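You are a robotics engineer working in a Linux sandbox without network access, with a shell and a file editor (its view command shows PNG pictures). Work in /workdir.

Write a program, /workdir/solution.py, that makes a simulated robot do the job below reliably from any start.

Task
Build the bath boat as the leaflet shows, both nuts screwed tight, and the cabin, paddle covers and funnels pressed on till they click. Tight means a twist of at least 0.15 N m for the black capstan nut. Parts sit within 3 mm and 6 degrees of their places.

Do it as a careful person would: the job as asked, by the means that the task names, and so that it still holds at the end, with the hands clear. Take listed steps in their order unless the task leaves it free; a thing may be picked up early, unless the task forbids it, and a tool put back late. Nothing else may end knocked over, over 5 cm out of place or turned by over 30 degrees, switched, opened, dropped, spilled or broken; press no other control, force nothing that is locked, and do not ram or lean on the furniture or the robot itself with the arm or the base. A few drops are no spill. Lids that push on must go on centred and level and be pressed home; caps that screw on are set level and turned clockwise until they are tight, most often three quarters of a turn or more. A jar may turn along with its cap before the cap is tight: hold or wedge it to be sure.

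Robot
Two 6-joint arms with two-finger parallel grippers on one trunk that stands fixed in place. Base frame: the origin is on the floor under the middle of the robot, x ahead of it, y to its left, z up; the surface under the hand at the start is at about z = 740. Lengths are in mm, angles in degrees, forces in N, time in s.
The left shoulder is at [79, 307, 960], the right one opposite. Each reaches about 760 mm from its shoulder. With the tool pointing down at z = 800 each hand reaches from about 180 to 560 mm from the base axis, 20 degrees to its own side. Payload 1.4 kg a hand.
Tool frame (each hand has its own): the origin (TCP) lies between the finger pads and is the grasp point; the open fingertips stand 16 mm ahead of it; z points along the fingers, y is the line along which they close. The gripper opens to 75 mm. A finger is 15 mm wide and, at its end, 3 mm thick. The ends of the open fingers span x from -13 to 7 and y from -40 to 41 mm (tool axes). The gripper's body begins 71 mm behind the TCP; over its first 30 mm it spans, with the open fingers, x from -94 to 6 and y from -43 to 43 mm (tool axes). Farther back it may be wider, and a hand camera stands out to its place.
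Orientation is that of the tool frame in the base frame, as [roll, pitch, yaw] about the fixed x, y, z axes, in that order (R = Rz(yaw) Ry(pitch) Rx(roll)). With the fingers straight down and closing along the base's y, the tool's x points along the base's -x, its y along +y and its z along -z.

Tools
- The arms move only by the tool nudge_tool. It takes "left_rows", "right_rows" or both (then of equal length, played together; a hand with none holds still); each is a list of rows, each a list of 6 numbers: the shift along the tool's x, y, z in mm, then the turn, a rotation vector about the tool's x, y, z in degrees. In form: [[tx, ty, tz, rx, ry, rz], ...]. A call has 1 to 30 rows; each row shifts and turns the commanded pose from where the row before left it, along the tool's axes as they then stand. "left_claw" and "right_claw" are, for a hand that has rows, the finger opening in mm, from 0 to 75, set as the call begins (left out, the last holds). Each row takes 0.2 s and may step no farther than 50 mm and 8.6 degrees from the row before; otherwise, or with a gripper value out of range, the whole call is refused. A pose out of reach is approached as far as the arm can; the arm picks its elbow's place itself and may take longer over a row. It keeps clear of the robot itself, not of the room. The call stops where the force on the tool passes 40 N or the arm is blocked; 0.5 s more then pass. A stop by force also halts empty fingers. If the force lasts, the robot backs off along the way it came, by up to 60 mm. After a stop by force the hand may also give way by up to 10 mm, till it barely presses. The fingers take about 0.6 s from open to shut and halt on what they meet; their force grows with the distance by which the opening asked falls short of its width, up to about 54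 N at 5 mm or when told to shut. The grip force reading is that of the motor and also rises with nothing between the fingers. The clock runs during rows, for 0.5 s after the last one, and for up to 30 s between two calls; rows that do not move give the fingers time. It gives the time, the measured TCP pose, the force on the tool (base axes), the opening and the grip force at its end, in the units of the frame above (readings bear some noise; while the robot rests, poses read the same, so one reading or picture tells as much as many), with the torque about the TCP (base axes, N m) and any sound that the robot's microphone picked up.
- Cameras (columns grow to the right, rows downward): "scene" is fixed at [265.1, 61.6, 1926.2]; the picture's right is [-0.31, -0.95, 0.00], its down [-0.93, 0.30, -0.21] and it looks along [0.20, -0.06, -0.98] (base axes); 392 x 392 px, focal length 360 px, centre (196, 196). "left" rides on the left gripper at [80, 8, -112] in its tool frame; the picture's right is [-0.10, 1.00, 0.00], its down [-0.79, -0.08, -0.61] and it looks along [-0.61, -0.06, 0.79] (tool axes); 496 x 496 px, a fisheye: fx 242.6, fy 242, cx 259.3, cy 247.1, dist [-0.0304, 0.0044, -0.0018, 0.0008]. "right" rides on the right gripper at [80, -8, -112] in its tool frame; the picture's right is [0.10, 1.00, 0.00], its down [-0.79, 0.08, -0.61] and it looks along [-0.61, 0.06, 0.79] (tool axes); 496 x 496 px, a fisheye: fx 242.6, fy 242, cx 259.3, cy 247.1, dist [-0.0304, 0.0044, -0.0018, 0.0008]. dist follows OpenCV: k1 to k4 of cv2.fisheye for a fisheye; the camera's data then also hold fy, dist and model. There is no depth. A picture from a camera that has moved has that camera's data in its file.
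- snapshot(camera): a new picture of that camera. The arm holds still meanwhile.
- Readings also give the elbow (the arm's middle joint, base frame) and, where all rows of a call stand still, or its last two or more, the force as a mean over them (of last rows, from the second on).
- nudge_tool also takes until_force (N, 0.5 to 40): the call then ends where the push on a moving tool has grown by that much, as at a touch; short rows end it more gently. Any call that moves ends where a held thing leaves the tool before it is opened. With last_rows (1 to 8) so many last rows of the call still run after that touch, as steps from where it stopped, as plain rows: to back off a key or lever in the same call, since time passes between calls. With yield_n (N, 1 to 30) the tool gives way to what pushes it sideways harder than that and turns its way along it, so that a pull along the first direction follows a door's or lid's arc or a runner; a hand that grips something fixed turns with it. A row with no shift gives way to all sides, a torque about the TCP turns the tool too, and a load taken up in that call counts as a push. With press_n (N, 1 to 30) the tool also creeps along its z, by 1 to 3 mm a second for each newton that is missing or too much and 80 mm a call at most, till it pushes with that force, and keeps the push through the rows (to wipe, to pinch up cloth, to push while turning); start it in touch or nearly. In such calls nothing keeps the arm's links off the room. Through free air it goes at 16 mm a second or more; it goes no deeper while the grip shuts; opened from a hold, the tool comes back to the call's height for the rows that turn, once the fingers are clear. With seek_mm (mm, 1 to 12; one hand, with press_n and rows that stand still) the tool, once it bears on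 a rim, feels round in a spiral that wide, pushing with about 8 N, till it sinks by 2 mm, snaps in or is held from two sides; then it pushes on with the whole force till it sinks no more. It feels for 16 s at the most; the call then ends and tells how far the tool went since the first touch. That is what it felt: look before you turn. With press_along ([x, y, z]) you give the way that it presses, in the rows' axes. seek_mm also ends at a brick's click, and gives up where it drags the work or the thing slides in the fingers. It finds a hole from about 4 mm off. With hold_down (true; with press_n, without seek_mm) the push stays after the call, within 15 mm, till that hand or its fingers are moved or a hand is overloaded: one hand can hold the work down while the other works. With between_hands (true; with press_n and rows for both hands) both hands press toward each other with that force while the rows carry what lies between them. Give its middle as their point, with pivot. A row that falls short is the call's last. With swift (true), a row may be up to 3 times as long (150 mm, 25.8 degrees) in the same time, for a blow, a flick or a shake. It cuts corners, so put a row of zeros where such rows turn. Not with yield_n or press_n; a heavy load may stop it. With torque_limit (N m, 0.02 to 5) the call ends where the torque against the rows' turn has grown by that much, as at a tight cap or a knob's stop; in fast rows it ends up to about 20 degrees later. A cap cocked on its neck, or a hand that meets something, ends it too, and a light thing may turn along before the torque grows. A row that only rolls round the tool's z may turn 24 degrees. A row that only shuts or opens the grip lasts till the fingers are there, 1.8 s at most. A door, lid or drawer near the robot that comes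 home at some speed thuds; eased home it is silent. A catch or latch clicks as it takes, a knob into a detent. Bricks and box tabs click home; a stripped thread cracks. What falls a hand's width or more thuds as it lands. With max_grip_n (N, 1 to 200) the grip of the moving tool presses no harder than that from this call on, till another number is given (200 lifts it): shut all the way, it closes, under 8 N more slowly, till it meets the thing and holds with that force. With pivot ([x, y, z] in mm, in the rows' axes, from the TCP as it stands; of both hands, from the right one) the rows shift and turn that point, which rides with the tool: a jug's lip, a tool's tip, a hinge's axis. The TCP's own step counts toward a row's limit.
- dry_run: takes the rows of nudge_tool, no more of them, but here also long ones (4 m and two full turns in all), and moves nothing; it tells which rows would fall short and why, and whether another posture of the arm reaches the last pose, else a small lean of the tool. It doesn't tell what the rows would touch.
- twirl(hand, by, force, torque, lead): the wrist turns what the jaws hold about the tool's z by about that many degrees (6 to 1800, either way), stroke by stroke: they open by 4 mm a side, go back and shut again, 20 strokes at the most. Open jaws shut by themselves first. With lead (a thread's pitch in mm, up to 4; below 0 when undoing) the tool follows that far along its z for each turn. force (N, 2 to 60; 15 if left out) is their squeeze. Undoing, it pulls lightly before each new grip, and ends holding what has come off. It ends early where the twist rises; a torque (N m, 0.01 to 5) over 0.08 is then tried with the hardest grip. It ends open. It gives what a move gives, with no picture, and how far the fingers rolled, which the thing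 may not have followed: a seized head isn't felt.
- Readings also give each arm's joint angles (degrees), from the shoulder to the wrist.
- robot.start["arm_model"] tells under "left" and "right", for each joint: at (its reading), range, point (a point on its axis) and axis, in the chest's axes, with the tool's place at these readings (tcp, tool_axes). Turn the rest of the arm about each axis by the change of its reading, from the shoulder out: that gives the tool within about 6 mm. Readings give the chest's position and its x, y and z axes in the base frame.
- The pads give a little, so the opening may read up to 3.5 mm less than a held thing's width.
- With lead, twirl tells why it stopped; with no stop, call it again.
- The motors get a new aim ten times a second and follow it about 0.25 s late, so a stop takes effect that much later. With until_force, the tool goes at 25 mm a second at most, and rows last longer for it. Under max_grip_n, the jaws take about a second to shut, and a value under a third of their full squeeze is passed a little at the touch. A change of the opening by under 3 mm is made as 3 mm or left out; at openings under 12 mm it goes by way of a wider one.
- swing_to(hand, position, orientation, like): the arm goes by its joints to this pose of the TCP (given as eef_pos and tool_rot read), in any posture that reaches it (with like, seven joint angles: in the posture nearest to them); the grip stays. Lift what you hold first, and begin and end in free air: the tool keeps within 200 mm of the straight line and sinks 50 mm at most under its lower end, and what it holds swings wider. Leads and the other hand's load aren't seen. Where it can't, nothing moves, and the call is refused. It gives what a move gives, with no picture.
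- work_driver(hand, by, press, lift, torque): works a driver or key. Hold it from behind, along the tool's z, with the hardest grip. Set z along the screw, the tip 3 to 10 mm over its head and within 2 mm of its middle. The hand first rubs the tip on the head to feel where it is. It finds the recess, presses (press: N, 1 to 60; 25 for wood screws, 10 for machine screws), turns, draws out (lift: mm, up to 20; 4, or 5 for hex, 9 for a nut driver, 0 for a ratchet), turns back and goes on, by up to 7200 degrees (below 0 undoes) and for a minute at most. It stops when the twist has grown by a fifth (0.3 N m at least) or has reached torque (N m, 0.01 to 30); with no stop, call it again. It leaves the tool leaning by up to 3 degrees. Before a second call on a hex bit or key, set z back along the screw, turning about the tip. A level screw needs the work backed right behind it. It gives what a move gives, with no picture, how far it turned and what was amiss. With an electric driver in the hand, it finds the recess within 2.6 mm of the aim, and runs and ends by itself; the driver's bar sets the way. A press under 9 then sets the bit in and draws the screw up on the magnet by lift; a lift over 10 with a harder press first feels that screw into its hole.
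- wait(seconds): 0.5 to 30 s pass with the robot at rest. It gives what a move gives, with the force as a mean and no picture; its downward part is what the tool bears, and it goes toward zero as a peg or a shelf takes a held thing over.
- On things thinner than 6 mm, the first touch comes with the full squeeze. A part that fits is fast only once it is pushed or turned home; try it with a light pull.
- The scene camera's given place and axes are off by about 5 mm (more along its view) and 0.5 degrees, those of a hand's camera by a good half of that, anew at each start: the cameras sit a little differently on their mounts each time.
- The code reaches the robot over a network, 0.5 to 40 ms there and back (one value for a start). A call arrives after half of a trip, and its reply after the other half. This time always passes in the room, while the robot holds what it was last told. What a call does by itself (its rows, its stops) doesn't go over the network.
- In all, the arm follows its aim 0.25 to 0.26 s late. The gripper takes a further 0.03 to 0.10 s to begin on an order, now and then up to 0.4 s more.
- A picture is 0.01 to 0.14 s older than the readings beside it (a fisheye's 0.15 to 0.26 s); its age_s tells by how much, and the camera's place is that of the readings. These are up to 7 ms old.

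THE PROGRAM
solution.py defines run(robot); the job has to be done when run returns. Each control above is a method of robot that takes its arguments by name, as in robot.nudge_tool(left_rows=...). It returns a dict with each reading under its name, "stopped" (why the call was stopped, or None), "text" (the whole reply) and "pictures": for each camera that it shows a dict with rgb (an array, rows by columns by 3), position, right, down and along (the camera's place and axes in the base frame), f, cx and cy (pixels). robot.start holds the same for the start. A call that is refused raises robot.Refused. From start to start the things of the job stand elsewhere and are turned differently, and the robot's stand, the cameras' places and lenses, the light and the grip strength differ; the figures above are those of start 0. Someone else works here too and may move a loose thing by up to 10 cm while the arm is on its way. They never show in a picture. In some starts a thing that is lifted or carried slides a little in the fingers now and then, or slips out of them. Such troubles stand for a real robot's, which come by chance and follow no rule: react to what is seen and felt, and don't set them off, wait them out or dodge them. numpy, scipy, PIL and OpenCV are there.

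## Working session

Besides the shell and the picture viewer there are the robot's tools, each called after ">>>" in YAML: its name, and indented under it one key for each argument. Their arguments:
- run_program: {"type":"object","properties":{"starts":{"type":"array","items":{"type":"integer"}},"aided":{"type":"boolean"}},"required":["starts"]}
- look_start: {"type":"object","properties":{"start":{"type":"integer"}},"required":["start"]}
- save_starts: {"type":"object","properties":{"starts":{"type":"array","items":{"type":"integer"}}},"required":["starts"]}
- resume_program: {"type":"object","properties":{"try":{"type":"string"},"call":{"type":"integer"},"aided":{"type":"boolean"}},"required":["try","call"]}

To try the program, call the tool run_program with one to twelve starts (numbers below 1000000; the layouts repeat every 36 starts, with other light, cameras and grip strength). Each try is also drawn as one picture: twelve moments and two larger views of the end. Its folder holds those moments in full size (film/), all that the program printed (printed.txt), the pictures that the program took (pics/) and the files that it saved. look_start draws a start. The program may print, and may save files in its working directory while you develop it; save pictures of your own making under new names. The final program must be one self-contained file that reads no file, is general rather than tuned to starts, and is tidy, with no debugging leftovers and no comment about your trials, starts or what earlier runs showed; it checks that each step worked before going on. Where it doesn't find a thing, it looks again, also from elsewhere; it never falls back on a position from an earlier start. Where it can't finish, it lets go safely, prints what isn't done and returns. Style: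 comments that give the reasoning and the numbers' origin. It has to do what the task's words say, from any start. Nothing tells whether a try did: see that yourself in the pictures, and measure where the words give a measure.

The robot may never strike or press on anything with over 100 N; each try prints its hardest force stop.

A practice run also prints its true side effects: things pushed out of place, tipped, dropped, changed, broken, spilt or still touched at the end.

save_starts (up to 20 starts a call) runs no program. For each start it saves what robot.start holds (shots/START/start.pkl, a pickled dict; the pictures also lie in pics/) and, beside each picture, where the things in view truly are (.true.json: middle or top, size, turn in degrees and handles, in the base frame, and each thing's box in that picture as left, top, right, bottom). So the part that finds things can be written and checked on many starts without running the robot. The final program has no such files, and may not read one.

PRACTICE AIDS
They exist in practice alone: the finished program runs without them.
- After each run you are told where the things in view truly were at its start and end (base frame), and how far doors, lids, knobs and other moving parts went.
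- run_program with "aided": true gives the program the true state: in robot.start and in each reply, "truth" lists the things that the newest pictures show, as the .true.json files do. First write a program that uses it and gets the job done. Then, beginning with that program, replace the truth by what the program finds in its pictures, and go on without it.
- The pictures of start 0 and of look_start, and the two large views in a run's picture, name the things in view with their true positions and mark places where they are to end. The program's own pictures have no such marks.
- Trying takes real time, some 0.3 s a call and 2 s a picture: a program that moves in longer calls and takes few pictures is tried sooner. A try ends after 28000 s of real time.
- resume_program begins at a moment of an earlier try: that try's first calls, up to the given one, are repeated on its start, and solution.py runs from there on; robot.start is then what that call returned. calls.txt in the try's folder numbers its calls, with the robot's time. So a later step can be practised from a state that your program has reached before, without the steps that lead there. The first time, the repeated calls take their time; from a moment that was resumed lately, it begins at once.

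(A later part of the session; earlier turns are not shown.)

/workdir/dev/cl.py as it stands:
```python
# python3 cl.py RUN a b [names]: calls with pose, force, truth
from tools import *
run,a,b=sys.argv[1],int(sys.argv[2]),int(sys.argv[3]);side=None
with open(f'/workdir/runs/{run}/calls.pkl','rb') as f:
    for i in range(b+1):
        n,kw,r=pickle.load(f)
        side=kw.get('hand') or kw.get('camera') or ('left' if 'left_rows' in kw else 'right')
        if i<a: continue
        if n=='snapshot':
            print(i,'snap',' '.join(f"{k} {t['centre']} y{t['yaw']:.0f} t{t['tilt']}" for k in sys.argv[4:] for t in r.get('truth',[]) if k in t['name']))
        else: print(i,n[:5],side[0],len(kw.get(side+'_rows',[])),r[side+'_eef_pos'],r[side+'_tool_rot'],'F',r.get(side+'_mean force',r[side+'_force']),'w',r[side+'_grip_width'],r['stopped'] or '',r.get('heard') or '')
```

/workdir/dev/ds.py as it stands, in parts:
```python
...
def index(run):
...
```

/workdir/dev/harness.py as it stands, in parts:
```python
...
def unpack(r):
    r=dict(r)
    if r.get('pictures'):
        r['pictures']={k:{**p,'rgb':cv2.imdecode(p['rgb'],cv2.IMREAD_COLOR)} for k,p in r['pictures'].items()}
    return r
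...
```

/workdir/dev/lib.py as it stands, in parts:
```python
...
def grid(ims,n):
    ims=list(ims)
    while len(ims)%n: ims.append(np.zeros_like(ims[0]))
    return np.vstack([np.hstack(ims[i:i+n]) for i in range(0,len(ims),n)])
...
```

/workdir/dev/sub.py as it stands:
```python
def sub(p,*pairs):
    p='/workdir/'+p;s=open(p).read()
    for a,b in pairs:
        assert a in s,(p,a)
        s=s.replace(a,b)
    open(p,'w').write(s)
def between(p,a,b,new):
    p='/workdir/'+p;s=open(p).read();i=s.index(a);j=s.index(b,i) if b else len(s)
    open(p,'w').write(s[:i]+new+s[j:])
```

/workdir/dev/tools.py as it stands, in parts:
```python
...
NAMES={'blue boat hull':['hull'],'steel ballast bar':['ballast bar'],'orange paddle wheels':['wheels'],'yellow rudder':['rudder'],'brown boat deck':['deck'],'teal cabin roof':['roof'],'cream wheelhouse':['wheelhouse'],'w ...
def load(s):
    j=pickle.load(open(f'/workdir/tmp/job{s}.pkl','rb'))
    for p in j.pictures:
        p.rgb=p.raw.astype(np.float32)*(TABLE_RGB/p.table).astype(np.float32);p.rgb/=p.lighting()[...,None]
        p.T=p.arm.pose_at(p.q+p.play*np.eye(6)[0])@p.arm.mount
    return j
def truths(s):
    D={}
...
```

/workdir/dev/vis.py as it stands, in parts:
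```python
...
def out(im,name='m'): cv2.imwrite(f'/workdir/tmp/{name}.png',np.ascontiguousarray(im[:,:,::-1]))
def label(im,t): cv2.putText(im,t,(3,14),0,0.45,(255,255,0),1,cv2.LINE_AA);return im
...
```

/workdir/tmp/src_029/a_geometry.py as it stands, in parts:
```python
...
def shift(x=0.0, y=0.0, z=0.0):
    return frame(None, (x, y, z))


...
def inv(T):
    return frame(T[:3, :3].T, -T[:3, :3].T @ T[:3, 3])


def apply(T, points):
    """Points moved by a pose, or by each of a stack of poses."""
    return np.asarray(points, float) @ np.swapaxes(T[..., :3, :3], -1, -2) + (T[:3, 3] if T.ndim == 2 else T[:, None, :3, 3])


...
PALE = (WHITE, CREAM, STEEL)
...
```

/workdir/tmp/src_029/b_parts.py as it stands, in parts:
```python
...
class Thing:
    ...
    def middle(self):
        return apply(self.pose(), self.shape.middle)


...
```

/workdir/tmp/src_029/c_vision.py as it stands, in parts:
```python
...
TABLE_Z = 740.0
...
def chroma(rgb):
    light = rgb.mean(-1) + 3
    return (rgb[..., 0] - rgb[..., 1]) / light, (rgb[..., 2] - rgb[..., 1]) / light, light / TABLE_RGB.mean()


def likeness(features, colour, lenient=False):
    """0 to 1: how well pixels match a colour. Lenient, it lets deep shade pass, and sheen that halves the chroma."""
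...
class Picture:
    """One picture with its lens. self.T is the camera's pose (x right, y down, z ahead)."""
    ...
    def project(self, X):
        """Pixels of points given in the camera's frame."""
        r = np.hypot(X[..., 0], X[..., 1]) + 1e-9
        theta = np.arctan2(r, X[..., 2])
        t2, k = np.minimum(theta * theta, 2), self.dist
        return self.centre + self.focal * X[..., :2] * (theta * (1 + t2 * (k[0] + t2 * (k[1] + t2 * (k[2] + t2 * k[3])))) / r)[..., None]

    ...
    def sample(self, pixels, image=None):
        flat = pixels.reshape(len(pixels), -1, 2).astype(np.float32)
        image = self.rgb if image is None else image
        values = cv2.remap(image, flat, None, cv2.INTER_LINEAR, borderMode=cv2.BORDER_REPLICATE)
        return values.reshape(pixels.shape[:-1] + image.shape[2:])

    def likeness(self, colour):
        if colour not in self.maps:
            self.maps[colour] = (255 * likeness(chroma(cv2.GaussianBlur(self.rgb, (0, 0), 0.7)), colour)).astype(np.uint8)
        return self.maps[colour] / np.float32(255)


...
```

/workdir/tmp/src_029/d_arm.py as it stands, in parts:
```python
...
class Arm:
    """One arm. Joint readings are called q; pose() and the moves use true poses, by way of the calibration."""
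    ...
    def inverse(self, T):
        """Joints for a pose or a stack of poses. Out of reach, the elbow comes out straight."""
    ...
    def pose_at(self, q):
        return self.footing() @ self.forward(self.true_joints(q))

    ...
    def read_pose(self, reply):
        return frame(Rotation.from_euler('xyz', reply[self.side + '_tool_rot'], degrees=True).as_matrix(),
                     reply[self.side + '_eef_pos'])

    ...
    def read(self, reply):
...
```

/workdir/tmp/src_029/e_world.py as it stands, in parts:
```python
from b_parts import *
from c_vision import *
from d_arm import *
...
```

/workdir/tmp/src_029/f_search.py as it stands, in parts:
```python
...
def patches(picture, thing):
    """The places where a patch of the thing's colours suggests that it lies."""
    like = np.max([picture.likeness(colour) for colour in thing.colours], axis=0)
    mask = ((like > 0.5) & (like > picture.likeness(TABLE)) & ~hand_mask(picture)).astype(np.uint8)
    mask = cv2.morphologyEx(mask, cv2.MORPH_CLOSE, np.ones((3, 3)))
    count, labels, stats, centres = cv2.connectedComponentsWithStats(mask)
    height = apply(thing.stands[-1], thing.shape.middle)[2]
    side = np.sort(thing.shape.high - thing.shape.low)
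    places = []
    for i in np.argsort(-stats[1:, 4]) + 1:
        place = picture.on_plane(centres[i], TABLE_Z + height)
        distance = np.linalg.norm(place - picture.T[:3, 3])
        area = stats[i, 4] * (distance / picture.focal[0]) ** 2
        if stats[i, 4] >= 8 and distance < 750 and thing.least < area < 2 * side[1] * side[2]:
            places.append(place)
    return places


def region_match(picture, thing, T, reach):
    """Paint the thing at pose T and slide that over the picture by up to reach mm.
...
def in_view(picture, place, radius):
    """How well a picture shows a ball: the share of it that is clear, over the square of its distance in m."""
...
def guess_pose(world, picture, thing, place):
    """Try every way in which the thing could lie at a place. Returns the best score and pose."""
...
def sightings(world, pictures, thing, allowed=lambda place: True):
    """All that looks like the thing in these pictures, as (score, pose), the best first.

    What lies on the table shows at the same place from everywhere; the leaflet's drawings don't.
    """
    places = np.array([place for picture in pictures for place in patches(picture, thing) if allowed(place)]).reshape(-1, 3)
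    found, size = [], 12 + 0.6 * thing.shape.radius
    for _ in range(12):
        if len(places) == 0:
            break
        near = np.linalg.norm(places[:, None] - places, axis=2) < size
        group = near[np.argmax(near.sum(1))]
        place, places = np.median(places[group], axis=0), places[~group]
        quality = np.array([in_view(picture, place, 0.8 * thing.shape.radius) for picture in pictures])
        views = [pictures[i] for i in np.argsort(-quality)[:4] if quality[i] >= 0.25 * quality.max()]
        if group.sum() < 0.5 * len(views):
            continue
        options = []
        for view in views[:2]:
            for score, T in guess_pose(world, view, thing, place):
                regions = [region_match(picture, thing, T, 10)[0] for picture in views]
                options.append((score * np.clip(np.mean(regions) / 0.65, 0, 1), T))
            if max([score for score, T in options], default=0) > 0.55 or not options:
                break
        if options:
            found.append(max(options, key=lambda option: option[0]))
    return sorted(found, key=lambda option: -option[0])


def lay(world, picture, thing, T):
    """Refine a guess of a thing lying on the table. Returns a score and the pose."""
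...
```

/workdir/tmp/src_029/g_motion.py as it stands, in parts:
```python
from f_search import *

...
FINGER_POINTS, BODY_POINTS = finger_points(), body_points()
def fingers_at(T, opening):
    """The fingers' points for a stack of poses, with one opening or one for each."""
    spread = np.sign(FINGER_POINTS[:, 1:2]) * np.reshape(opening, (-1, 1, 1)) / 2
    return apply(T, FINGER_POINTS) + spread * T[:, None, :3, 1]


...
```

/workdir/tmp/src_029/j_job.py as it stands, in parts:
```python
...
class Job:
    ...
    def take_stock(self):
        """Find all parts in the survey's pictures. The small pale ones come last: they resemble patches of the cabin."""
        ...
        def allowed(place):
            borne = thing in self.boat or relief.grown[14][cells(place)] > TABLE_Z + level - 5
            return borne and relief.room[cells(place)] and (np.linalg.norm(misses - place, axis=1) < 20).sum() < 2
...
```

```bash
cd /workdir/dev && cat > t_w.py <<'E'
# python3 t_w.py RUN thing: crops around a thing's true place in the survey's pictures, with its mask
from tools import *
j=load(sys.argv[1]);th=j.part[sys.argv[2]]
H=[t for t in j.truth if 'hull' in t['name']][0];off=j.part['hull'].middle()-H['centre']
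t=[t for t in j.truth if th.name in NAMES.get(t['name'],[])][0];c=np.array(t['centre'])+off;print(c,off)
q=np.array([in_view(p,c,0.8*th.shape.radius) for p in j.pictures]);ims=[]
for i in np.argsort(-q)[:8]:
    p=j.pictures[i];px=p.project(apply(inv(p.T),c));half=1.5*th.shape.radius*242/np.linalg.norm(c-p.T[:3,3]);N=150;k=N/2/half
    M=np.array([[k,0,N/2-k*px[0]],[0,k,N/2-k*px[1]]])
    like=np.max([p.likeness(x) for x in th.colours],0)
    pl=[x for x in patches(p,th) if np.linalg.norm((x-c)[:2])<80]
    print(i,q[i].round(1),[(x-c)[:2].round() for x in pl])
    ims+=[label(cv2.warpAffine(p.raw,M,(N,N),flags=cv2.INTER_CUBIC),str(i)),cv2.warpAffine((np.dstack([like,like>0.5,p.likeness(TABLE)])*255).astype(np.uint8),M,(N,N),flags=cv2.INTER_NEAREST)]
out(grid(ims,8),sys.argv[3] if len(sys.argv)>3 else 'm')
E
export OMP_NUM_THREADS=1; python3 t_w.py 029_start8 cabin a; python3 t_w.py 029_start8 mast b;  python3 t_w.py 029_start9 wheelhouse c; python3 -c "
import cv2,numpy as np
cv2.imwrite('../tmp/m.png',np.vstack([cv2.imread(f'../tmp/{n}.png') for n in 'abc']))"
```

```text
[419.23 -41.82 759.97] [ 8.23 -0.82 -0.03]
27 16.3 [array([-23.,  25.])]
26 16.1 [array([-18.,  -7.]), array([65., 29.])]
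24 15.6 [array([ 18., -45.])]
23 13.2 [array([ 7., -5.])]
20 11.6 [array([10., -2.])]
6 7.7 [array([15.,  6.])]
22 7.2 [array([-5.,  6.])]
25 6.7 [array([ 7., -5.])]
[ 741.23 -316.82  786.97] [ 8.23 -0.82 -0.03]
10 6.1 [array([19.,  1.])]
11 5.2 [array([ 21., -12.])]
9 4.4 [array([21., -3.])]
17 4.1 [array([  9., -30.])]
19 3.7 [array([ 37., -38.])]
6 3.6 [array([17., -9.])]
14 2.9 [array([ 10., -40.])]
24 2.6 [array([ 33., -38.])]
[ 397.82 -281.29  753.97] [-3.18  1.71 -0.03]
22 31.1 [array([ 4., 19.])]
9 14.0 [array([4., 1.])]
6 9.5 [array([ 4., -3.])]
8 8.9 [array([6., 4.])]
23 8.5 []
17 8.1 [array([  5., -15.])]
7 7.8 [array([ 5., -6.])]
19 5.9 [array([ -1., -18.])]
```

View /workdir/tmp/m.png

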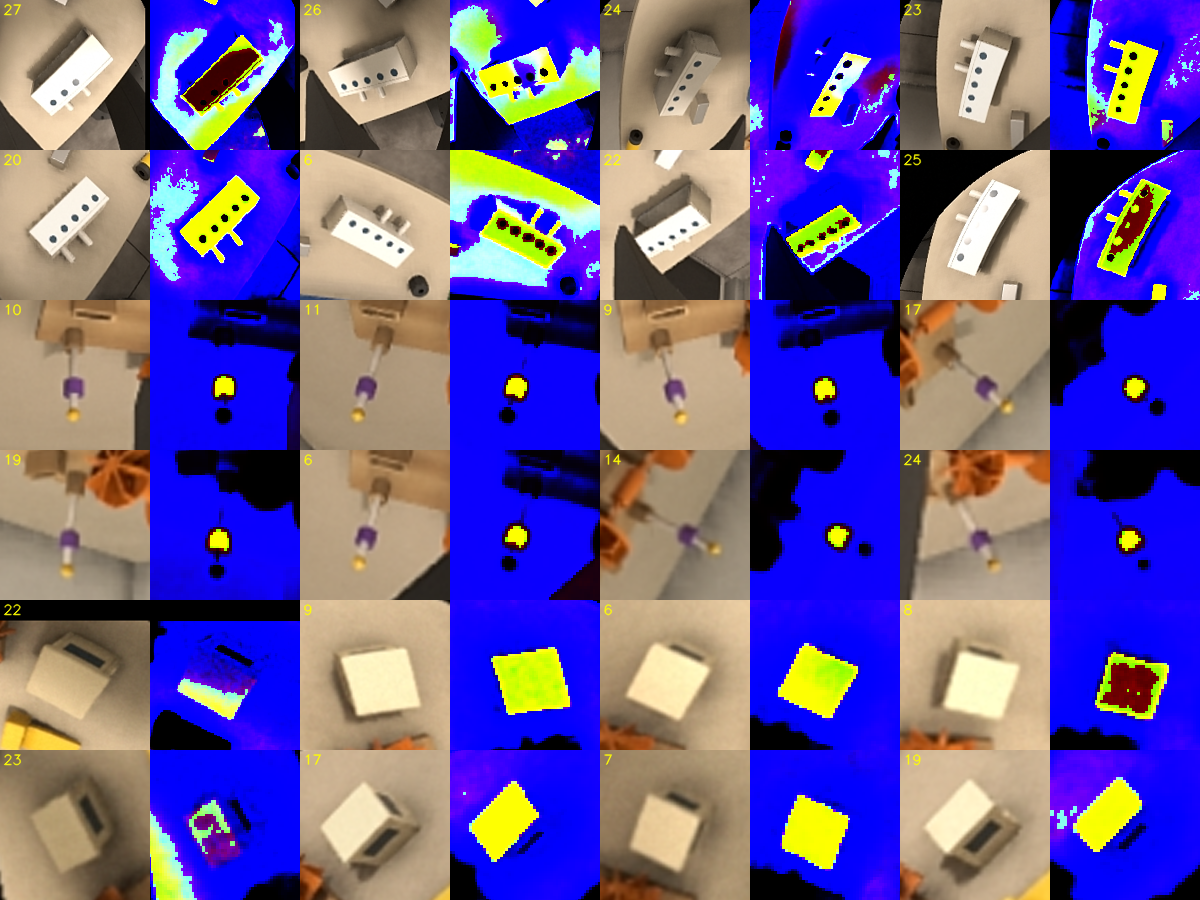

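```bash
cd /workdir/dev && cat > t_x.py <<'E'
from tools import *
j=load('029_start8');th=j.part['mast']
places=np.array([x for p in j.pictures for x in patches(p,th)]);print(places.round()[:,:2].tolist())
place=np.median(places,0)
for i in (10,11,9):
    p=j.pictures[i]
    for pl in (place,np.array([741,-317,0])):
        T=shift(pl[0],pl[1],TABLE_Z)@th.stands[0]
        s,T=region_match(p,th,T,8+0.5*th.shape.radius);print(i,s,T[:3,3],lay(j.world,p,th,T)[0])
E
export OMP_NUM_THREADS=1; python3 t_x.py
```

```text
[[763.0, -348.0], [759.0, -325.0], [762.0, -320.0], [760.0, -316.0], [762.0, -329.0], [751.0, -357.0], [750.0, -347.0], [778.0, -355.0], [774.0, -355.0]]
10 0.31114280223846436 [ 741.04 -320.52  748.  ] 0.7690476130672035
10 0.6391950845718384 [ 737.58 -317.35  748.  ] 0.7785955896329735
11 0.6706472039222717 [ 741.4  -320.64  748.  ] 0.7843665669935866
11 0.6726577877998352 [ 738.29 -320.38  748.  ] 0.7754709408442235
9 0.6182980537414551 [ 742.18 -320.52  748.  ] 0.7551602213260866
9 0.5803297758102417 [ 738.89 -320.92  748.  ] 0.7418389094076463
```

```bash
cd /workdir/dev && cat sub.py && cat > t_st.py <<'E'
# python3 t_st.py RUN..: take_stock offline; score of the true sighting / best false one
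from tools import *
import f_search,io,contextlib,os
rng=np.random.default_rng(int(os.environ.get('SEED',0)))
for run in sys.argv[1:]:
    j=load(run);H=[t for t in j.truth if 'hull' in t['name']][0];off=j.part['hull'].middle()-H['centre'];o=[]
    if os.environ.get('SEED'): j.pictures=[p for i,p in enumerate(j.pictures) if i<12 or rng.random()<0.5]
    f=getattr(f_search,'_s',f_search.sightings);f_search._s=f
    def g(world,pictures,thing,*a):
        r=f(world,pictures,thing,*a);C=np.array([t['centre'] for t in j.truth if thing.name in NAMES.get(t['name'],[])])+off
        d=[np.linalg.norm(C-apply(T,thing.shape.middle),axis=1) for s,T in r]
        good=min(max([s for (s,T),x in zip(r,d) if x[k]<8],default=0) for k in range(len(C)))
        bad=max([s for (s,T),x in zip(r,d) if x.min()>8],default=0)
        o.append(f"{thing.name.split()[-1][:6]} {good*100:2.0f}/{bad*100:<2.0f}{'!' if good<0.45 or bad>good-0.2 else ' '}");return r
    f_search.sightings=g;t0=time.process_time()
    with contextlib.redirect_stdout(io.StringIO()): j.take_stock()
    print(run[1:].replace('start','').ljust(5),''.join(o),int(time.process_time()-t0))
E
cat > e2.py <<'E'
from sub import sub, between
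sub('c_vision',"""            self.maps[colour] = (255 * likeness(chroma(cv2.GaussianBlur(self.rgb, (0, 0), 0.7)), colour)).astype(np.uint8)
""","""            like = likeness(chroma(cv2.GaussianBlur(self.rgb, (0, 0), 0.7)), colour)
            if colour in PALE:   # any of them may be burnt out
                like[(self.raw.max(-1) > 245) & (self.raw.min(-1) > 200)] = 1
            self.maps[colour] = (255 * like).astype(np.uint8)
""")
sub('f_search',"    height = apply(thing.stands[-1], thing.shape.middle)[2]\n","    height = apply(thing.stands[-1], thing.pinches[0][0])[2]   # the colours are those round its first pinch\n")
between('f_search',"    places = np.array([place for picture in pictures for place in patches","    return sorted(found, key=","""    shown = [(i, *place) for i, picture in enumerate(pictures) for place in patches(picture, thing) if allowed(place)]
    shown, found, size = np.reshape(shown, (-1, 4)), [], 12 + 0.6 * thing.shape.radius
    for _ in range(16):
        if len(shown) == 0:
            break
        near = np.linalg.norm(shown[:, None, 1:] - shown[:, 1:], axis=2) < size
        group = near[np.argmax(near.sum(1))]
        place, witnesses, shown = np.median(shown[group, 1:], axis=0), shown[group, 0], shown[~group]
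        quality = np.array([in_view(picture, place, 0.8 * thing.shape.radius) for picture in pictures])
        views = [i for i in np.argsort(-quality)[:6] if quality[i] >= 0.2 * quality.max()]
        if len(witnesses) < 0.5 * min(len(views), 4):
            continue
        options = []
        for i in [i for i in views if i in witnesses][:4]:
            for score, T in guess_pose(world, pictures[i], thing, place):
                # Glare or the arm's shadow may spoil every third view.
                regions = np.sort([region_match(pictures[k], thing, T, 10)[0] for k in views])[len(views) // 3:]
                options.append((score * np.clip(regions.mean() / 0.7, 0, 1), T))
            if max([score for score, T in options], default=0) > 0.6:
                break
        if options:
            found.append(max(options, key=lambda option: option[0]))
""")
E
export OMP_NUM_THREADS=1; python3 e2.py; (python3 t_st.py $(cd ../runs; ls -d 028*) > ../tmp/a.txt & python3 t_st.py $(cd ../runs; ls -d 029*) >../tmp/b.txt; wait); cat ../tmp/a.txt ../tmp/b.txt
```

```text
def sub(p,*pairs):
    p='/workdir/'+p;s=open(p).read()
    for a,b in pairs:
        assert a in s,(p,a)
        s=s.replace(a,b)
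    open(p,'w').write(s)
def between(p,a,b,new):
    p='/workdir/'+p;s=open(p).read();i=s.index(a);j=s.index(b,i) if b else len(s)
    open(p,'w').write(s[:i]+new+s[j:])
28_1  deck 84/0  wheels 60/0  rudder 74/51 cabin 84/24 cover 83/1  cover 84/0  roof 84/0  nut 80/18 funnel 75/22 ring 73/25 mast 83/0  bar 82/55 wheelh 85/14  24
29_11 deck 83/0  wheels 64/0  rudder 81/39 cabin 90/27 cover 88/0  cover 86/0  roof 86/0  nut 83/7  funnel 55/30 ring 73/26 mast 80/0  bar 75/29 wheelh 68/15  20
29_12 deck 80/0  wheels 67/0  rudder 68/43 cabin 67/23 cover 86/4  cover 86/0  roof 89/0  nut 78/0  funnel 72/35 ring 68/28 mast 78/0  bar 78/22 wheelh 59/9   23
29_13 deck 80/0  wheels 58/0  rudder 80/40 cabin 84/19 cover 64/0  cover 76/0  roof 76/0  nut 79/20 funnel 79/24 ring 70/23 mast 62/0  bar 86/34 wheelh 62/7   21Traceback (most recent call last):
  File "/workdir/dev/e2.py", line 2, in <module>
    sub('c_vision',"""            self.maps[colour] = (255 * likeness(chroma(cv2.GaussianBlur(self.rgb, (0, 0), 0.7)), colour)).astype(np.uint8)
    ~~~^^^^^^^^^^^^^^^^^^^^^^^^^^^^^^^^^^^^^^^^^^^^^^^^^^^^^^^^^^^^^^^^^^^^^^^^^^^^^^^^^^^^^^^^^^^^^^^^^^^^^^^^^^^^^^^^^^^^^^^^^^^^^^^^^^^^^^^^^
    ""","""            like = likeness(chroma(cv2.GaussianBlur(self.rgb, (0, 0), 0.7)), colour)
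    ^^^^^^^^^^^^^^^^^^^^^^^^^^^^^^^^^^^^^^^^^^^^^^^^^^^^^^^^^^^^^^^^^^^^^^^^^^^^^^^^^^^^^^^^^^^
    ...<2 lines>...
                self.maps[colour] = (255 * like).astype(np.uint8)
                ^^^^^^^^^^^^^^^^^^^^^^^^^^^^^^^^^^^^^^^^^^^^^^^^^
    """)
    ^^^^
  File "/workdir/dev/sub.py", line 2, in sub
    p='/workdir/'+p;s=open(p).read()
                      ~~~~^^^
FileNotFoundError: [Errno 2] No such file or directory: '/workdir/c_vision'
Traceback (most recent call last):
  File "/workdir/dev/t_st.py", line 16, in <module>
    with contextlib.redirect_stdout(io.StringIO()): j.take_stock()
                                                    ~~~~~~~~~~~~^^
  File "/workdir/src/j_job.py", line 87, in take_stock
    self.table = Table(world, self.pictures)
                 ~~~~~^^^^^^^^^^^^^^^^^^^^^^
  File "/workdir/src/h_plan.py", line 84, in __init__
    lit = picture.sample(pixels[k], picture.raw).mean(-1) > 0.72 * picture.table.mean()   # the floor is darker
          ~~~~~~~~~~~~~~^^^^^^^^^^^^^^^^^^^^^^^^
  File "/workdir/src/c_vision.py", line 114, in sample
    flat = pixels.reshape(len(pixels), -1, 2).astype(np.float32)
           ~~~~~~~~~~~~~~^^^^^^^^^^^^^^^^^^^^
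ValueError: cannot reshape array of size 0 into shape (0,newaxis,2)
Traceback (most recent call last):
  File "/workdir/dev/t_st.py", line 16, in <module>
    with contextlib.redirect_stdout(io.StringIO()): j.take_stock()
                                                    ~~~~~~~~~~~~^^
  File "/workdir/src/j_job.py", line 87, in take_stock
    self.table = Table(world, self.pictures)
                 ~~~~~^^^^^^^^^^^^^^^^^^^^^^
  File "/workdir/src/h_plan.py", line 84, in __init__
    lit = picture.sample(pixels[k], picture.raw).mean(-1) > 0.72 * picture.table.mean()   # the floor is darker
          ~~~~~~~~~~~~~~^^^^^^^^^^^^^^^^^^^^^^^^
  File "/workdir/src/c_vision.py", line 114, in sample
    flat = pixels.reshape(len(pixels), -1, 2).astype(np.float32)
           ~~~~~~~~~~~~~~^^^^^^^^^^^^^^^^^^^^
ValueError: cannot reshape array of size 0 into shape (0,newaxis,2)
```

```bash
cd /workdir/dev && cat > sub.py <<'E'
import glob
def _p(p): return glob.glob(f'/workdir/src/{p}*.py')[0] if '/' not in p else '/workdir/'+p
def sub(p,a,b):
    p=_p(p);s=open(p).read()
    assert s.count(a)==1,(p,s.count(a),a)
    open(p,'w').write(s.replace(a,b))
def between(p,a,b,new):
    p=_p(p);s=open(p).read();i=s.index(a);j=s.index(b,i) if b else len(s)
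    open(p,'w').write(s[:i]+new+s[j:])
E
cat >> e2.py <<'E'
sub('c_vision',"""        flat = pixels.reshape(len(pixels), -1, 2).astype(np.float32)
        image = self.rgb if image is None else image
""","""        image = self.rgb if image is None else image
        if pixels.size == 0:
            return np.zeros(pixels.shape[:-1] + image.shape[2:])
        flat = pixels.reshape(len(pixels), -1, 2).astype(np.float32)
""")
sub('dev/tools.py',"    return j\n","    for a in j.world.arms: a.q=a.parked\n    return j\n")
E
export OMP_NUM_THREADS=1; python3 e2.py; (python3 t_st.py $(cd ../runs; ls -d 028*) > ../tmp/a.txt & python3 t_st.py $(cd ../runs; ls -d 029*) >../tmp/b.txt; wait); cat ../tmp/a.txt ../tmp/b.txt
```

```text
28_1  deck 84/0  wheels 61/0  rudder 72/48 cabin 84/20 cover 82/2  cover 84/0  roof 84/3  nut 80/22 funnel 76/33 ring 67/32 mast 85/0  bar 86/17 wheelh 82/14  23
28_10 deck 79/0  wheels 62/0  rudder 68/33 cabin  0/89!cover  0/75!cover 87/0  roof 94/0  nut  0/62!funnel 75/38 ring  0/67!mast  0/78!bar 81/20 wheelh 75/2   24
28_2  deck 79/0  wheels 64/0  rudder 81/51 cabin 93/7  cover 73/0  cover 82/0  roof 87/2  nut 69/27 funnel 69/30 ring 40/25!mast 80/0  bar 78/35 wheelh 61/15  20
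28_3  deck 83/0  wheels 70/0  rudder 87/49 cabin 89/18 cover 90/0  cover 74/0  roof 86/0  nut 75/34 funnel 66/30 ring 62/33 mast 86/0  bar 84/21 wheelh 61/8   23
28_4  deck 81/0  wheels 58/0  rudder 76/43 cabin 82/18 cover 89/4  cover 88/0  roof 85/0  nut 72/12 funnel 73/29 ring 67/33 mast 72/0  bar 81/29 wheelh 60/0   18
28_6  deck 78/0  wheels 60/0  rudder 89/48 cabin 81/7  cover 92/13 cover 82/0  roof 86/0  nut 83/9  funnel 72/30 ring 63/30 mast 77/0  bar 62/13 wheelh 64/0   18
28_7  deck 79/31 wheels 64/0  rudder 75/47 cabin 79/26 cover 91/0  cover 78/0  roof 84/0  nut 71/13 funnel 83/31 ring 39/31!mast 79/0  bar 81/30 wheelh 62/4   21
28_8  deck 86/22 wheels 73/0  rudder 88/53 cabin 88/11 cover 89/10 cover 92/0  roof 84/0  nut 68/19 funnel 70/32 ring 69/28 mast 70/0  bar 78/19 wheelh 84/0   24
29_11 deck 83/0  wheels 64/0  rudder 85/45 cabin 90/2  cover 88/0  cover 86/0  roof 86/0  nut 84/23 funnel 56/26 ring 68/37 mast 82/0  bar 77/26 wheelh 71/8   22
29_12 deck 79/0  wheels 67/0  rudder 66/47!cabin 83/16 cover 86/3  cover 86/0  roof 91/0  nut 76/11 funnel 71/35 ring 64/27 mast 73/0  bar 77/23 wheelh 66/5   26
29_13 deck 86/0  wheels 63/0  rudder 80/45 cabin 87/8  cover 64/0  cover 76/0  roof 76/0  nut 76/15 funnel 80/26 ring 69/24 mast 64/0  bar 86/30 wheelh 62/10  23
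29_14 deck 82/17 wheels 62/0  rudder 68/38 cabin 83/7  cover 74/0  cover 81/0  roof 84/0  nut  0/71!funnel 79/28 ring 79/26 mast 67/0  bar 75/23 wheelh  0/61! 21
29_15 deck 66/4  wheels 63/0  rudder 79/47 cabin 79/0  cover 86/0  cover 86/0  roof 78/0  nut 75/11 funnel 75/32 ring 61/26 mast 74/0  bar 80/17 wheelh 67/0   19
29_4  deck 80/0  wheels 63/0  rudder 74/43 cabin 82/20 cover 89/0  cover 87/0  roof 83/0  nut 73/25 funnel 75/29 ring 64/30 mast 75/0  bar 82/0  wheelh 67/0   17
29_8  deck 86/18 wheels 76/0  rudder 85/51 cabin 82/6  cover 89/5  cover 93/0  roof 84/0  nut 66/18 funnel 64/33 ring 64/30 mast 67/0  bar 85/19 wheelh 84/7   23
29_9  deck 85/0  wheels 61/0  rudder 65/47!cabin 85/24 cover 87/0  cover 86/0  roof 83/0  nut 66/20 funnel 62/34 ring 75/26 mast 79/0  bar 77/39 wheelh 72/5   24
```

```bash
cd /workdir/dev && sed -i 's/x\[k\]<8/x[k]<14/; s/x.min()>8/x.min()>14/' t_st.py; export OMP_NUM_THREADS=1; python3 t_w.py 028_start2 "life ring" a >/dev/null; python3 t_w.py 028_start7 "life ring" b >/dev/null; python3 -c "
import cv2,numpy as np
cv2.imwrite('../tmp/m.png',np.vstack([cv2.imread(f'../tmp/{n}.png') for n in 'ab']))"; cd ..; dev/lg 029_9 15 | head -60
```

```text
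== 15 life ring call 923
 pick life ring left at [289 -41] lean 0 w 35 skew 0 cost 1.7 call 923
 #927 see l ring 1.15/169
 #929 see l ring 1.08/180
 #934 see l ring 1.17/113
 held: span 33.6 pinch [0.9 0.3 13.4] planned [0 0 13.5] turned [0.2 -0.7 0]
 insert life ring lean 1 call 934
 vantage 80 [45 453] 1.0 325 157
 #937 see l ring 1.17/114 deck 1.25/305 hull 1.24/116 roof 1.44/48
 #938 see r deck 1.32/255 hull 1.31/108 roof 1.17/176 ring 1.27/43
 aside [-0 0 0] [-1 1 1 -1 -1 1]
 #940 see l ring 1.14/115 deck 1.29/299 hull 1.12/122 roof! 0.00/0
 #941 see r deck 1.38/225 hull 1.33/113 roof 1.13/177 ring 0.99/46
 hover [0 0] [-2 -1 5.3] [-3.6 1.9 0.1] [0.1 0.7 2.5]
 #943 see l ring 1.09/116 deck 1.05/209 hull 1.06/128 roof! 0.00/0
 #944 see r deck 1.33/234 hull 1.33/109 roof 1.17/178 ring 1.03/45
 hover [0 0] [1.7 0.1 12.8] [2.8 -1.9 -0.1] [-0.7 1.4 8.1]
 #946 see l ring 1.06/115 deck 1.11/221 hull 1.07/122 roof! 0.00/0
 #947 see r deck 1.40/224 hull 1.29/114 roof 1.21/179 ring 1.07/41
 hover [0 0] [-0.2 -0.1 7.3] [-1 1 0] [0.4 1.1 5.3]
 down [0.1 -0.6 8.4] [-1.1 2.6 10.9]
 #950 see l ring 1.09/115 deck 1.28/303 hull 1.02/132 roof! 0.00/0
 #951 see r deck 1.39/225 hull 1.33/111 roof 1.20/179 ring 1.20/54
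 hover [0.2 0] [2.1 1.2 8.2] [3.3 -2 -0.1] [-0.6 1.5 6]
 #953 see l ring 1.11/116 deck 1.11/223 hull 1.10/126 roof! 0.00/0
 #954 see r deck 1.37/224 hull 1.30/114 roof 1.17/180 ring 1.15/41
 hover [0.2 0] [-0 -0.8 2.3] [-1.2 0.6 -0.1] [0.3 -0.2 0.9]
 down [0.1 -1.2 1.5] [-0.8 1.3 4.7]
 #957 see l ring 1.14/117 deck 1.21/302 hull 1.13/124 roof! 0.00/0
 #958 see r deck 1.39/224 hull 1.30/113 roof 1.19/180 ring 1.09/42
 hover [0.2 0.2] [-0.7 0.1 4] [0.4 -0.2 -0.3] [-0.4 0.7 2.1]
 down [-0.5 -0.4 5] [-1.7 1.8 6.6]
 #961 see l ring 1.15/115 deck 1.15/229 hull 1.10/124 roof! 0.00/0
 #962 see r deck 1.39/223 hull 1.29/113 roof 1.16/180 ring 1.09/41
 hover [0.2 0.2] [0.3 1.1 2] [-0.8 0.5 0.2] [0.1 -0.4 0.9]
 down [0.2 0.1 3.2] [-0.4 1.8 6.6]
 #965 see l ring 1.02/116 deck 1.11/219 hull 1.12/122 roof! 0.00/0
 #966 see r deck 1.39/223 hull 1.30/114 roof 1.17/181 ring 1.03/43
 hover [0.2 0] [-1.1 0.4 5.4] [-1 1.2 0.1] [-1 1.3 3.1]
 #968 see l ring 1.07/116 deck 1.28/288 hull 1.08/134 roof! 0.00/0
 #969 see r deck 1.39/224 hull 1.29/114 roof 1.14/181 ring 1.12/40
 hover [0.2 0] [0.6 1 7.2] [0.1 -0 -0.2] [-0.8 1.6 3]
 down [0.9 0.4 8.5] [-2.2 3 8.7]
 #972 see l ring 1.07/116 deck 1.22/305 hull 1.07/125 roof! 0.00/0
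 #973 see r deck 1.38/226 hull 1.29/114 roof 1.18/182 ring 1.17/56
 hover [0.2 0] [-0.1 2.1 7.5] [3.1 -1.5 0.1] [0.2 1.6 5.6]
 #975 see l ring 1.17/117 deck 1.26/239 hull 1.13/125 roof! 0.00/0
 #976 see r deck 1.39/225 hull 1.27/114 roof 1.17/181 ring 1.13/43
 hover [0.2 0] [-0.6 0.5 2.1] [-1.5 0.5 -0.2] [-0.2 -0 0.8]
 down [-0.8 0.2 2] [-0.3 2 4.8]
 #979 see l ring 1.05/116 deck 1.12/221 hull 1.10/123 roof! 0.00/0
 #980 see r deck 1.38/225 hull 1.29/114 roof 1.17/182 ring 1.08/44
 hover [0.2 0] [-0.6 0.1 4.2] [-1.3 1.7 -0.1] [0.4 -0.1 0.9]
 down [0 -0.6 7.1] [-1.2 1.9 10.6]
 #983 see l ring 1.05/114 deck 1.28/268 hull 1.03/132 roof! 0.00/0
 #984 see r deck 1.34/224 hull 1.32/112 roof 1.15/182 ring 1.15/47
 hover [0.5 0] [1.2 1 7.2] [2.8 -1.5 -0.1] [-0.1 1 3.3]
 down [1.4 0.2 9.1] [-2 2 10.4]
 #987 see l ring 1.18/117 deck 1.21/233 hull 1.09/127 roof! 0.00/0
 #988 see r deck 1.34/224 hull 1.34/112 roof 1.15/184 ring 1.04/42
```

View /workdir/tmp/m.png

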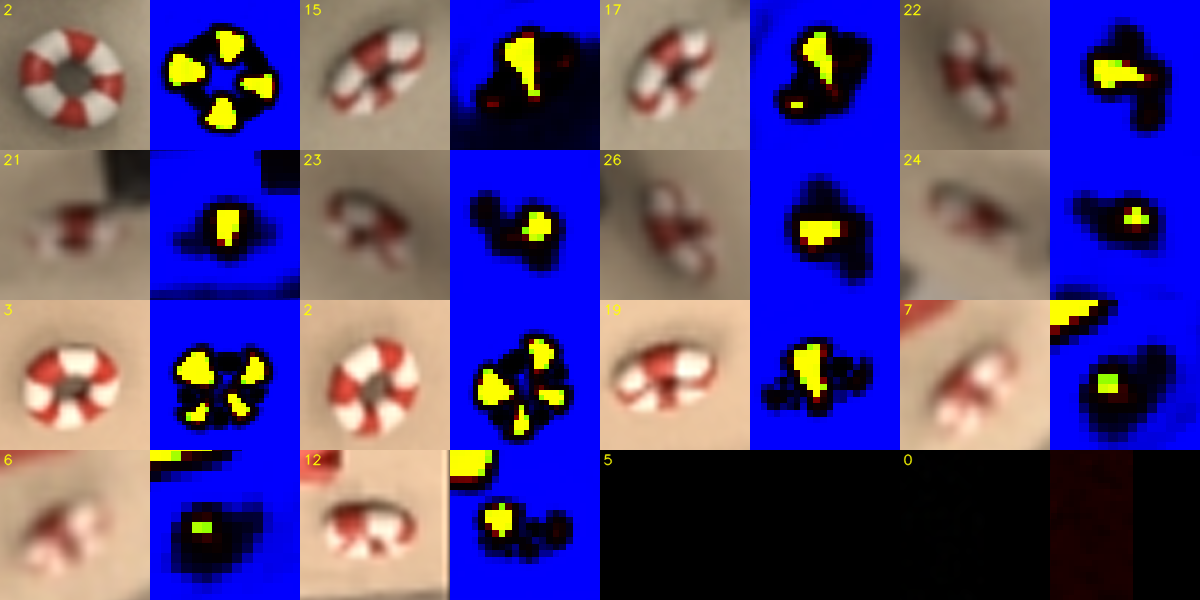

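```bash
cd /workdir/dev && cat rw.py | head -20; python3 cl.py 029_start9 939 949 ring; python3 rw.py 029_start9 943 944 k=1.3 cols=2
```

```text
# python3 rw.py RUN n... box=x0,y0,x1,y1 k=3 cols=4 : raw crops
from tools import *
run,*args=sys.argv[1:];opt=dict(a.split('=') for a in args if '=' in a);ns=[int(a) for a in args if '=' not in a];C={}
with open(f'/workdir/runs/{run}/calls.pkl','rb') as f:
    for i in range(max(ns)+1):
        c=pickle.load(f)
        if i in ns: C[i]=c
x0,y0,x1,y1=map(int,opt.get('box','0,0,496,496').split(','));k=float(opt.get('k',1))
ims=[label(cv2.resize(list(unpack(C[n][2])['pictures'].values())[0]['rgb'][y0:y1,x0:x1],None,fx=k,fy=k,interpolation=cv2.INTER_CUBIC),str(n)) for n in ns]
out(grid(ims,min(len(ims),int(opt.get('cols',4)))))
939 nudge l 10 [412.6, 116.1, 821.9] [178.2, 0.1, 61.6] F [0.05, 0.74, 2.47] w 33.6  
940 snap ring [415.0, 119.0, 808.0] y128 t1
941 snap ring [415.0, 119.0, 808.0] y128 t1
942 nudge l 10 [415.2, 115.7, 827.7] [178.0, -3.9, 61.4] F [-0.73, 1.37, 8.11] w 33.6  
943 snap ring [419.0, 120.0, 814.0] y128 t4
944 snap ring [419.0, 120.0, 814.0] y128 t4
945 nudge l 10 [414.6, 116.2, 822.8] [178.4, -0.6, 61.5] F [0.38, 1.09, 5.33] w 33.6  
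946 snap ring [417.0, 119.0, 808.0] y128 t1
947 snap ring [417.0, 119.0, 808.0] y128 t1
948 nudge l 5 [414.9, 115.7, 821.7] [178.3, -0.6, 61.4] F [-1.13, 2.56, 10.93] w 33.6  
949 nudge l 10 [416.2, 116.6, 824.3] [177.9, -2.0, 61.3] F [-0.55, 1.54, 5.98] w 33.6  
```

View /workdir/tmp/m.png

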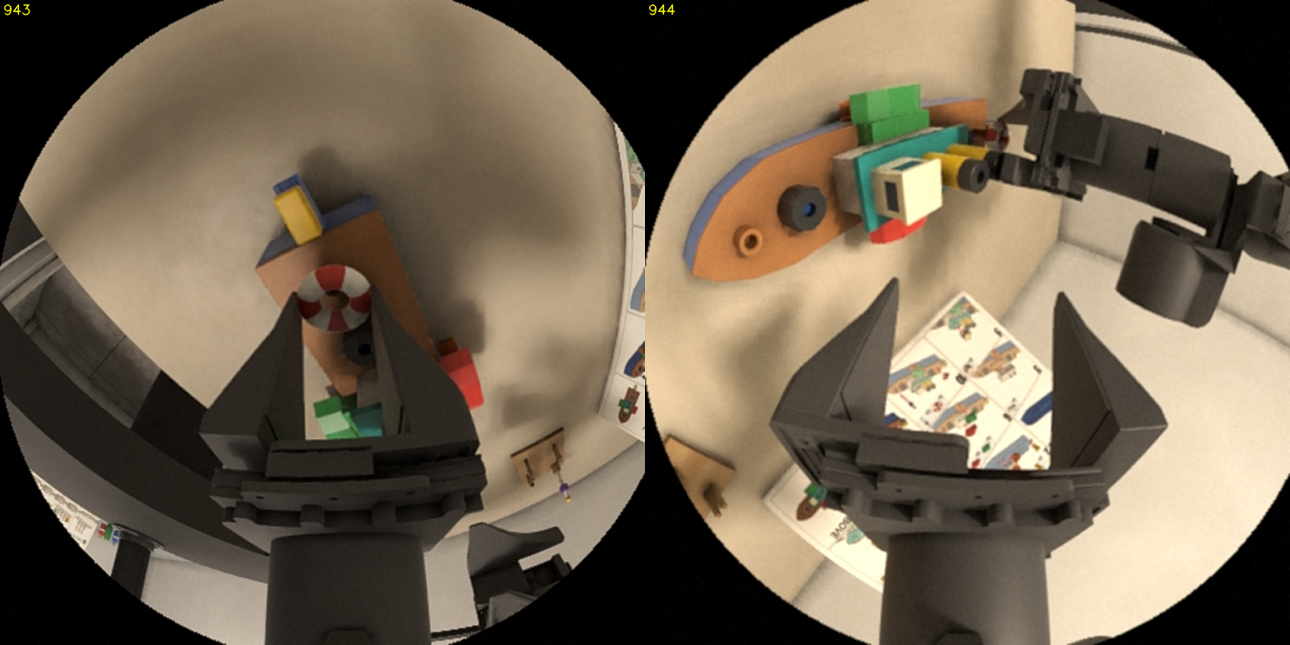

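```bash
cd /workdir/dev && cat > hb.py <<'E'
# python3 hb.py RUN step n: overlay of the other hand's model in picture n
from tools import *
run=sys.argv[1];ims=[];ns=[int(a) for a in sys.argv[3:]]
st=pickle.load(open(f'/workdir/runs/{run}/state{sys.argv[2]}.pkl','rb'));C={};last=None
with open(f'/workdir/runs/{run}/calls.pkl','rb') as f:
    for i in range(max(ns)+1):
        c=pickle.load(f)
        if 'left_eef_pos' in c[2]: last=c[2]
        if i in ns: C[i]=c,last
arms={}
for v in st['arms']:
    a=Arm.__new__(Arm);vars(a).update(v);arms[a.side]=a
for n in ns:
    c,last=C[n];side=c[1]['camera'];p=Picture(unpack(c[2])['pictures'][side]);o='left' if side=='right' else 'right'
    pose={s:a.pose_at(a.inverse(a.read_pose(last))) for s,a in arms.items()}
    T=inv(pose[side]@arms[side].mount)@pose[o];print(n,'eye in tool',inv(T)[:3,3],last[o+'_grip_width'])
    px=p.project(apply(T,(-40,0,-60)));half=125*242/np.linalg.norm(apply(T,(-40,0,-60)));N=600;k=N/2/half
    M=np.array([[k,0,N/2-k*px[0]],[0,k,N/2-k*px[1]]]);im=cv2.warpAffine((255*(p.raw/255)**0.6).astype(np.uint8),M,(N,N),flags=cv2.INTER_CUBIC)
    B=BODY_POINTS[BODY_POINTS[:,2]>-75]
    for P,col in((B,(255,0,255)),(fingers_at(np.eye(4)[None],last[o+'_grip_width'])[0],(0,255,255))):
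        for x,y in p.project(apply(T,P))@M[:,:2].T+M[:,2]: cv2.circle(im,(int(x),int(y)),2 if P is B else 1,col,-1)
    ims.append(im)
out(grid(ims,2))
E
export OMP_NUM_THREADS=1; python3 hb.py 029_start9 15 944 1104; cd ..;  dev/lg 029_9 15 | tail -22
```

```text
944 eye in tool [-271.44   36.36 -154.75] 33.6
 SETBACK the life ring does not go on
 insert life ring lean 3 call 1091
 vantage 80 [94 281] 0.46 312 234
 #1095 see l ring 1.12/112 deck 1.24/293 hull! 0.00/0 roof 1.46/276
 #1096 see r deck 1.31/279 hull 1.36/112 roof 1.20/250 ring 1.02/103
 aside [-0 0 0] [1 1 1 -1 1 -1]
 #1098 see l ring 1.23/111 deck 1.39/297 hull! 0.00/0 roof 1.44/281
 #1099 see r deck 1.36/271 hull 1.39/98 roof 1.21/249 ring 1.13/101
 hover [0 0] [-0.7 -0.8 3.4] [-0.5 0.2 -0.4] [-0.5 0.1 0.7]
 down [-0.5 -0.4 -5] [-0.3 -0.1 1.1]
 home [-0.2 -0.4 1.8] [0.2 -0.1 3.6]
 home [-0.3 -0.7 2.1] [0 0.2 5.2]
 home [-0 -1.1 2.3] [-0.2 0.4 5.7]
 home [-0.1 -1.4 2.9] [-0.3 1.3 8.3]
 #1106 see l ring 1.14/107 deck 1.42/379 hull! 0.00/0 roof 1.48/271
 #1107 see r deck 1.27/288 hull 1.35/99 roof 1.20/248 ring 0.90/66
 there [-0 -1.2 2.8] [0.9 -0.4 0] [-0.4 1 3.4]
 #1111 see r deck 1.29/313 hull 1.38/114 roof 1.22/251 ring 1.03/83
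 #1112 see l deck 1.35/357 hull! 0.00/0 roof 1.49/368 ring 1.20/153
 misfit 2 [0.1 -1 1 0.4 -0.4 0]
 TRUE life ring [0.8 -0.7 0.4] yaw 60.0 tilt 0 hull [403.0, 5.0, 770.0] -102.0
 cpu 26Traceback (most recent call last):
  File "/workdir/dev/hb.py", line 14, in <module>
    c,last=C[n];side=c[1]['camera'];p=Picture(unpack(c[2])['pictures'][side]);o='left' if side=='right' else 'right'
                     ~~~~^^^^^^^^^^
KeyError: 'camera'
```

View /workdir/tmp/m.png

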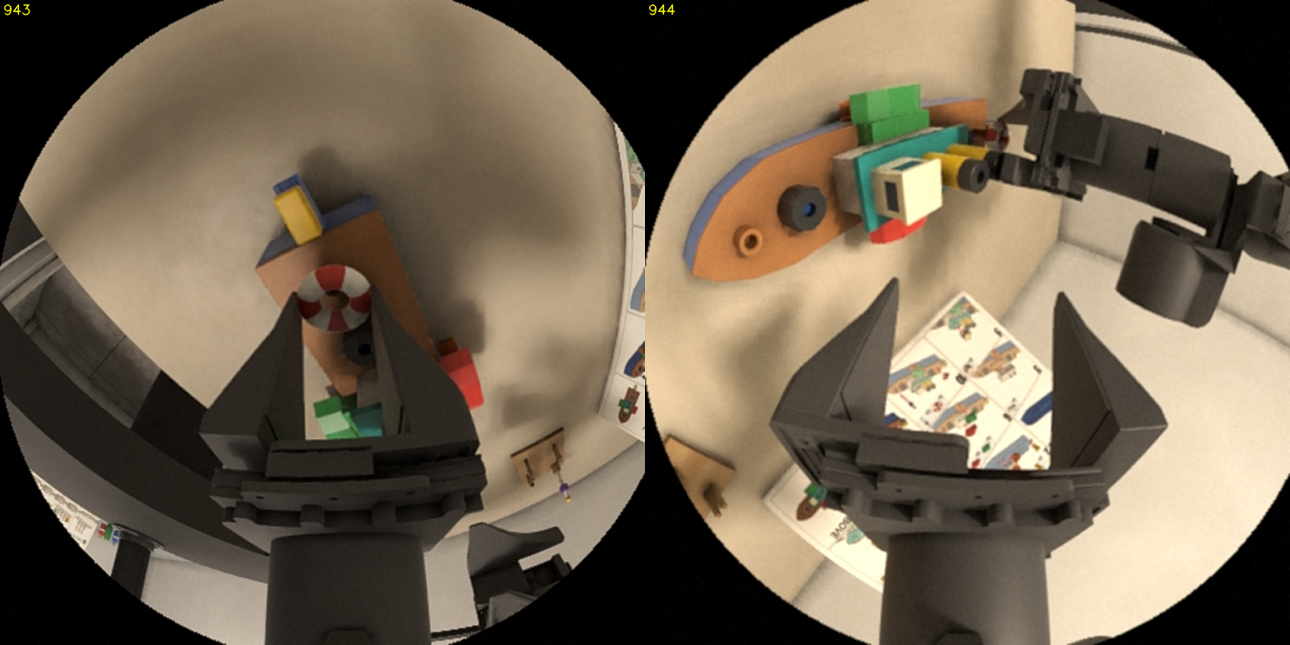

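```bash
cd /workdir/dev && export OMP_NUM_THREADS=1; python3 hb.py 029_start9 15 944 1107 $(grep -A2 "vantage" ../runs/029_start9/log.txt | grep -E "see" | awk 'NR%2==0{print substr($1,2)}' | sed -n '4p;9p')
```

```text
944 eye in tool [-271.44   36.36 -154.75] 33.6
1107 eye in tool [ 173.26 -125.78 -228.28] 33.6
243 eye in tool [-220.8   126.34   -7.86] 30.1
649 eye in tool [-103.02  230.44 -131.43] 55.3
```

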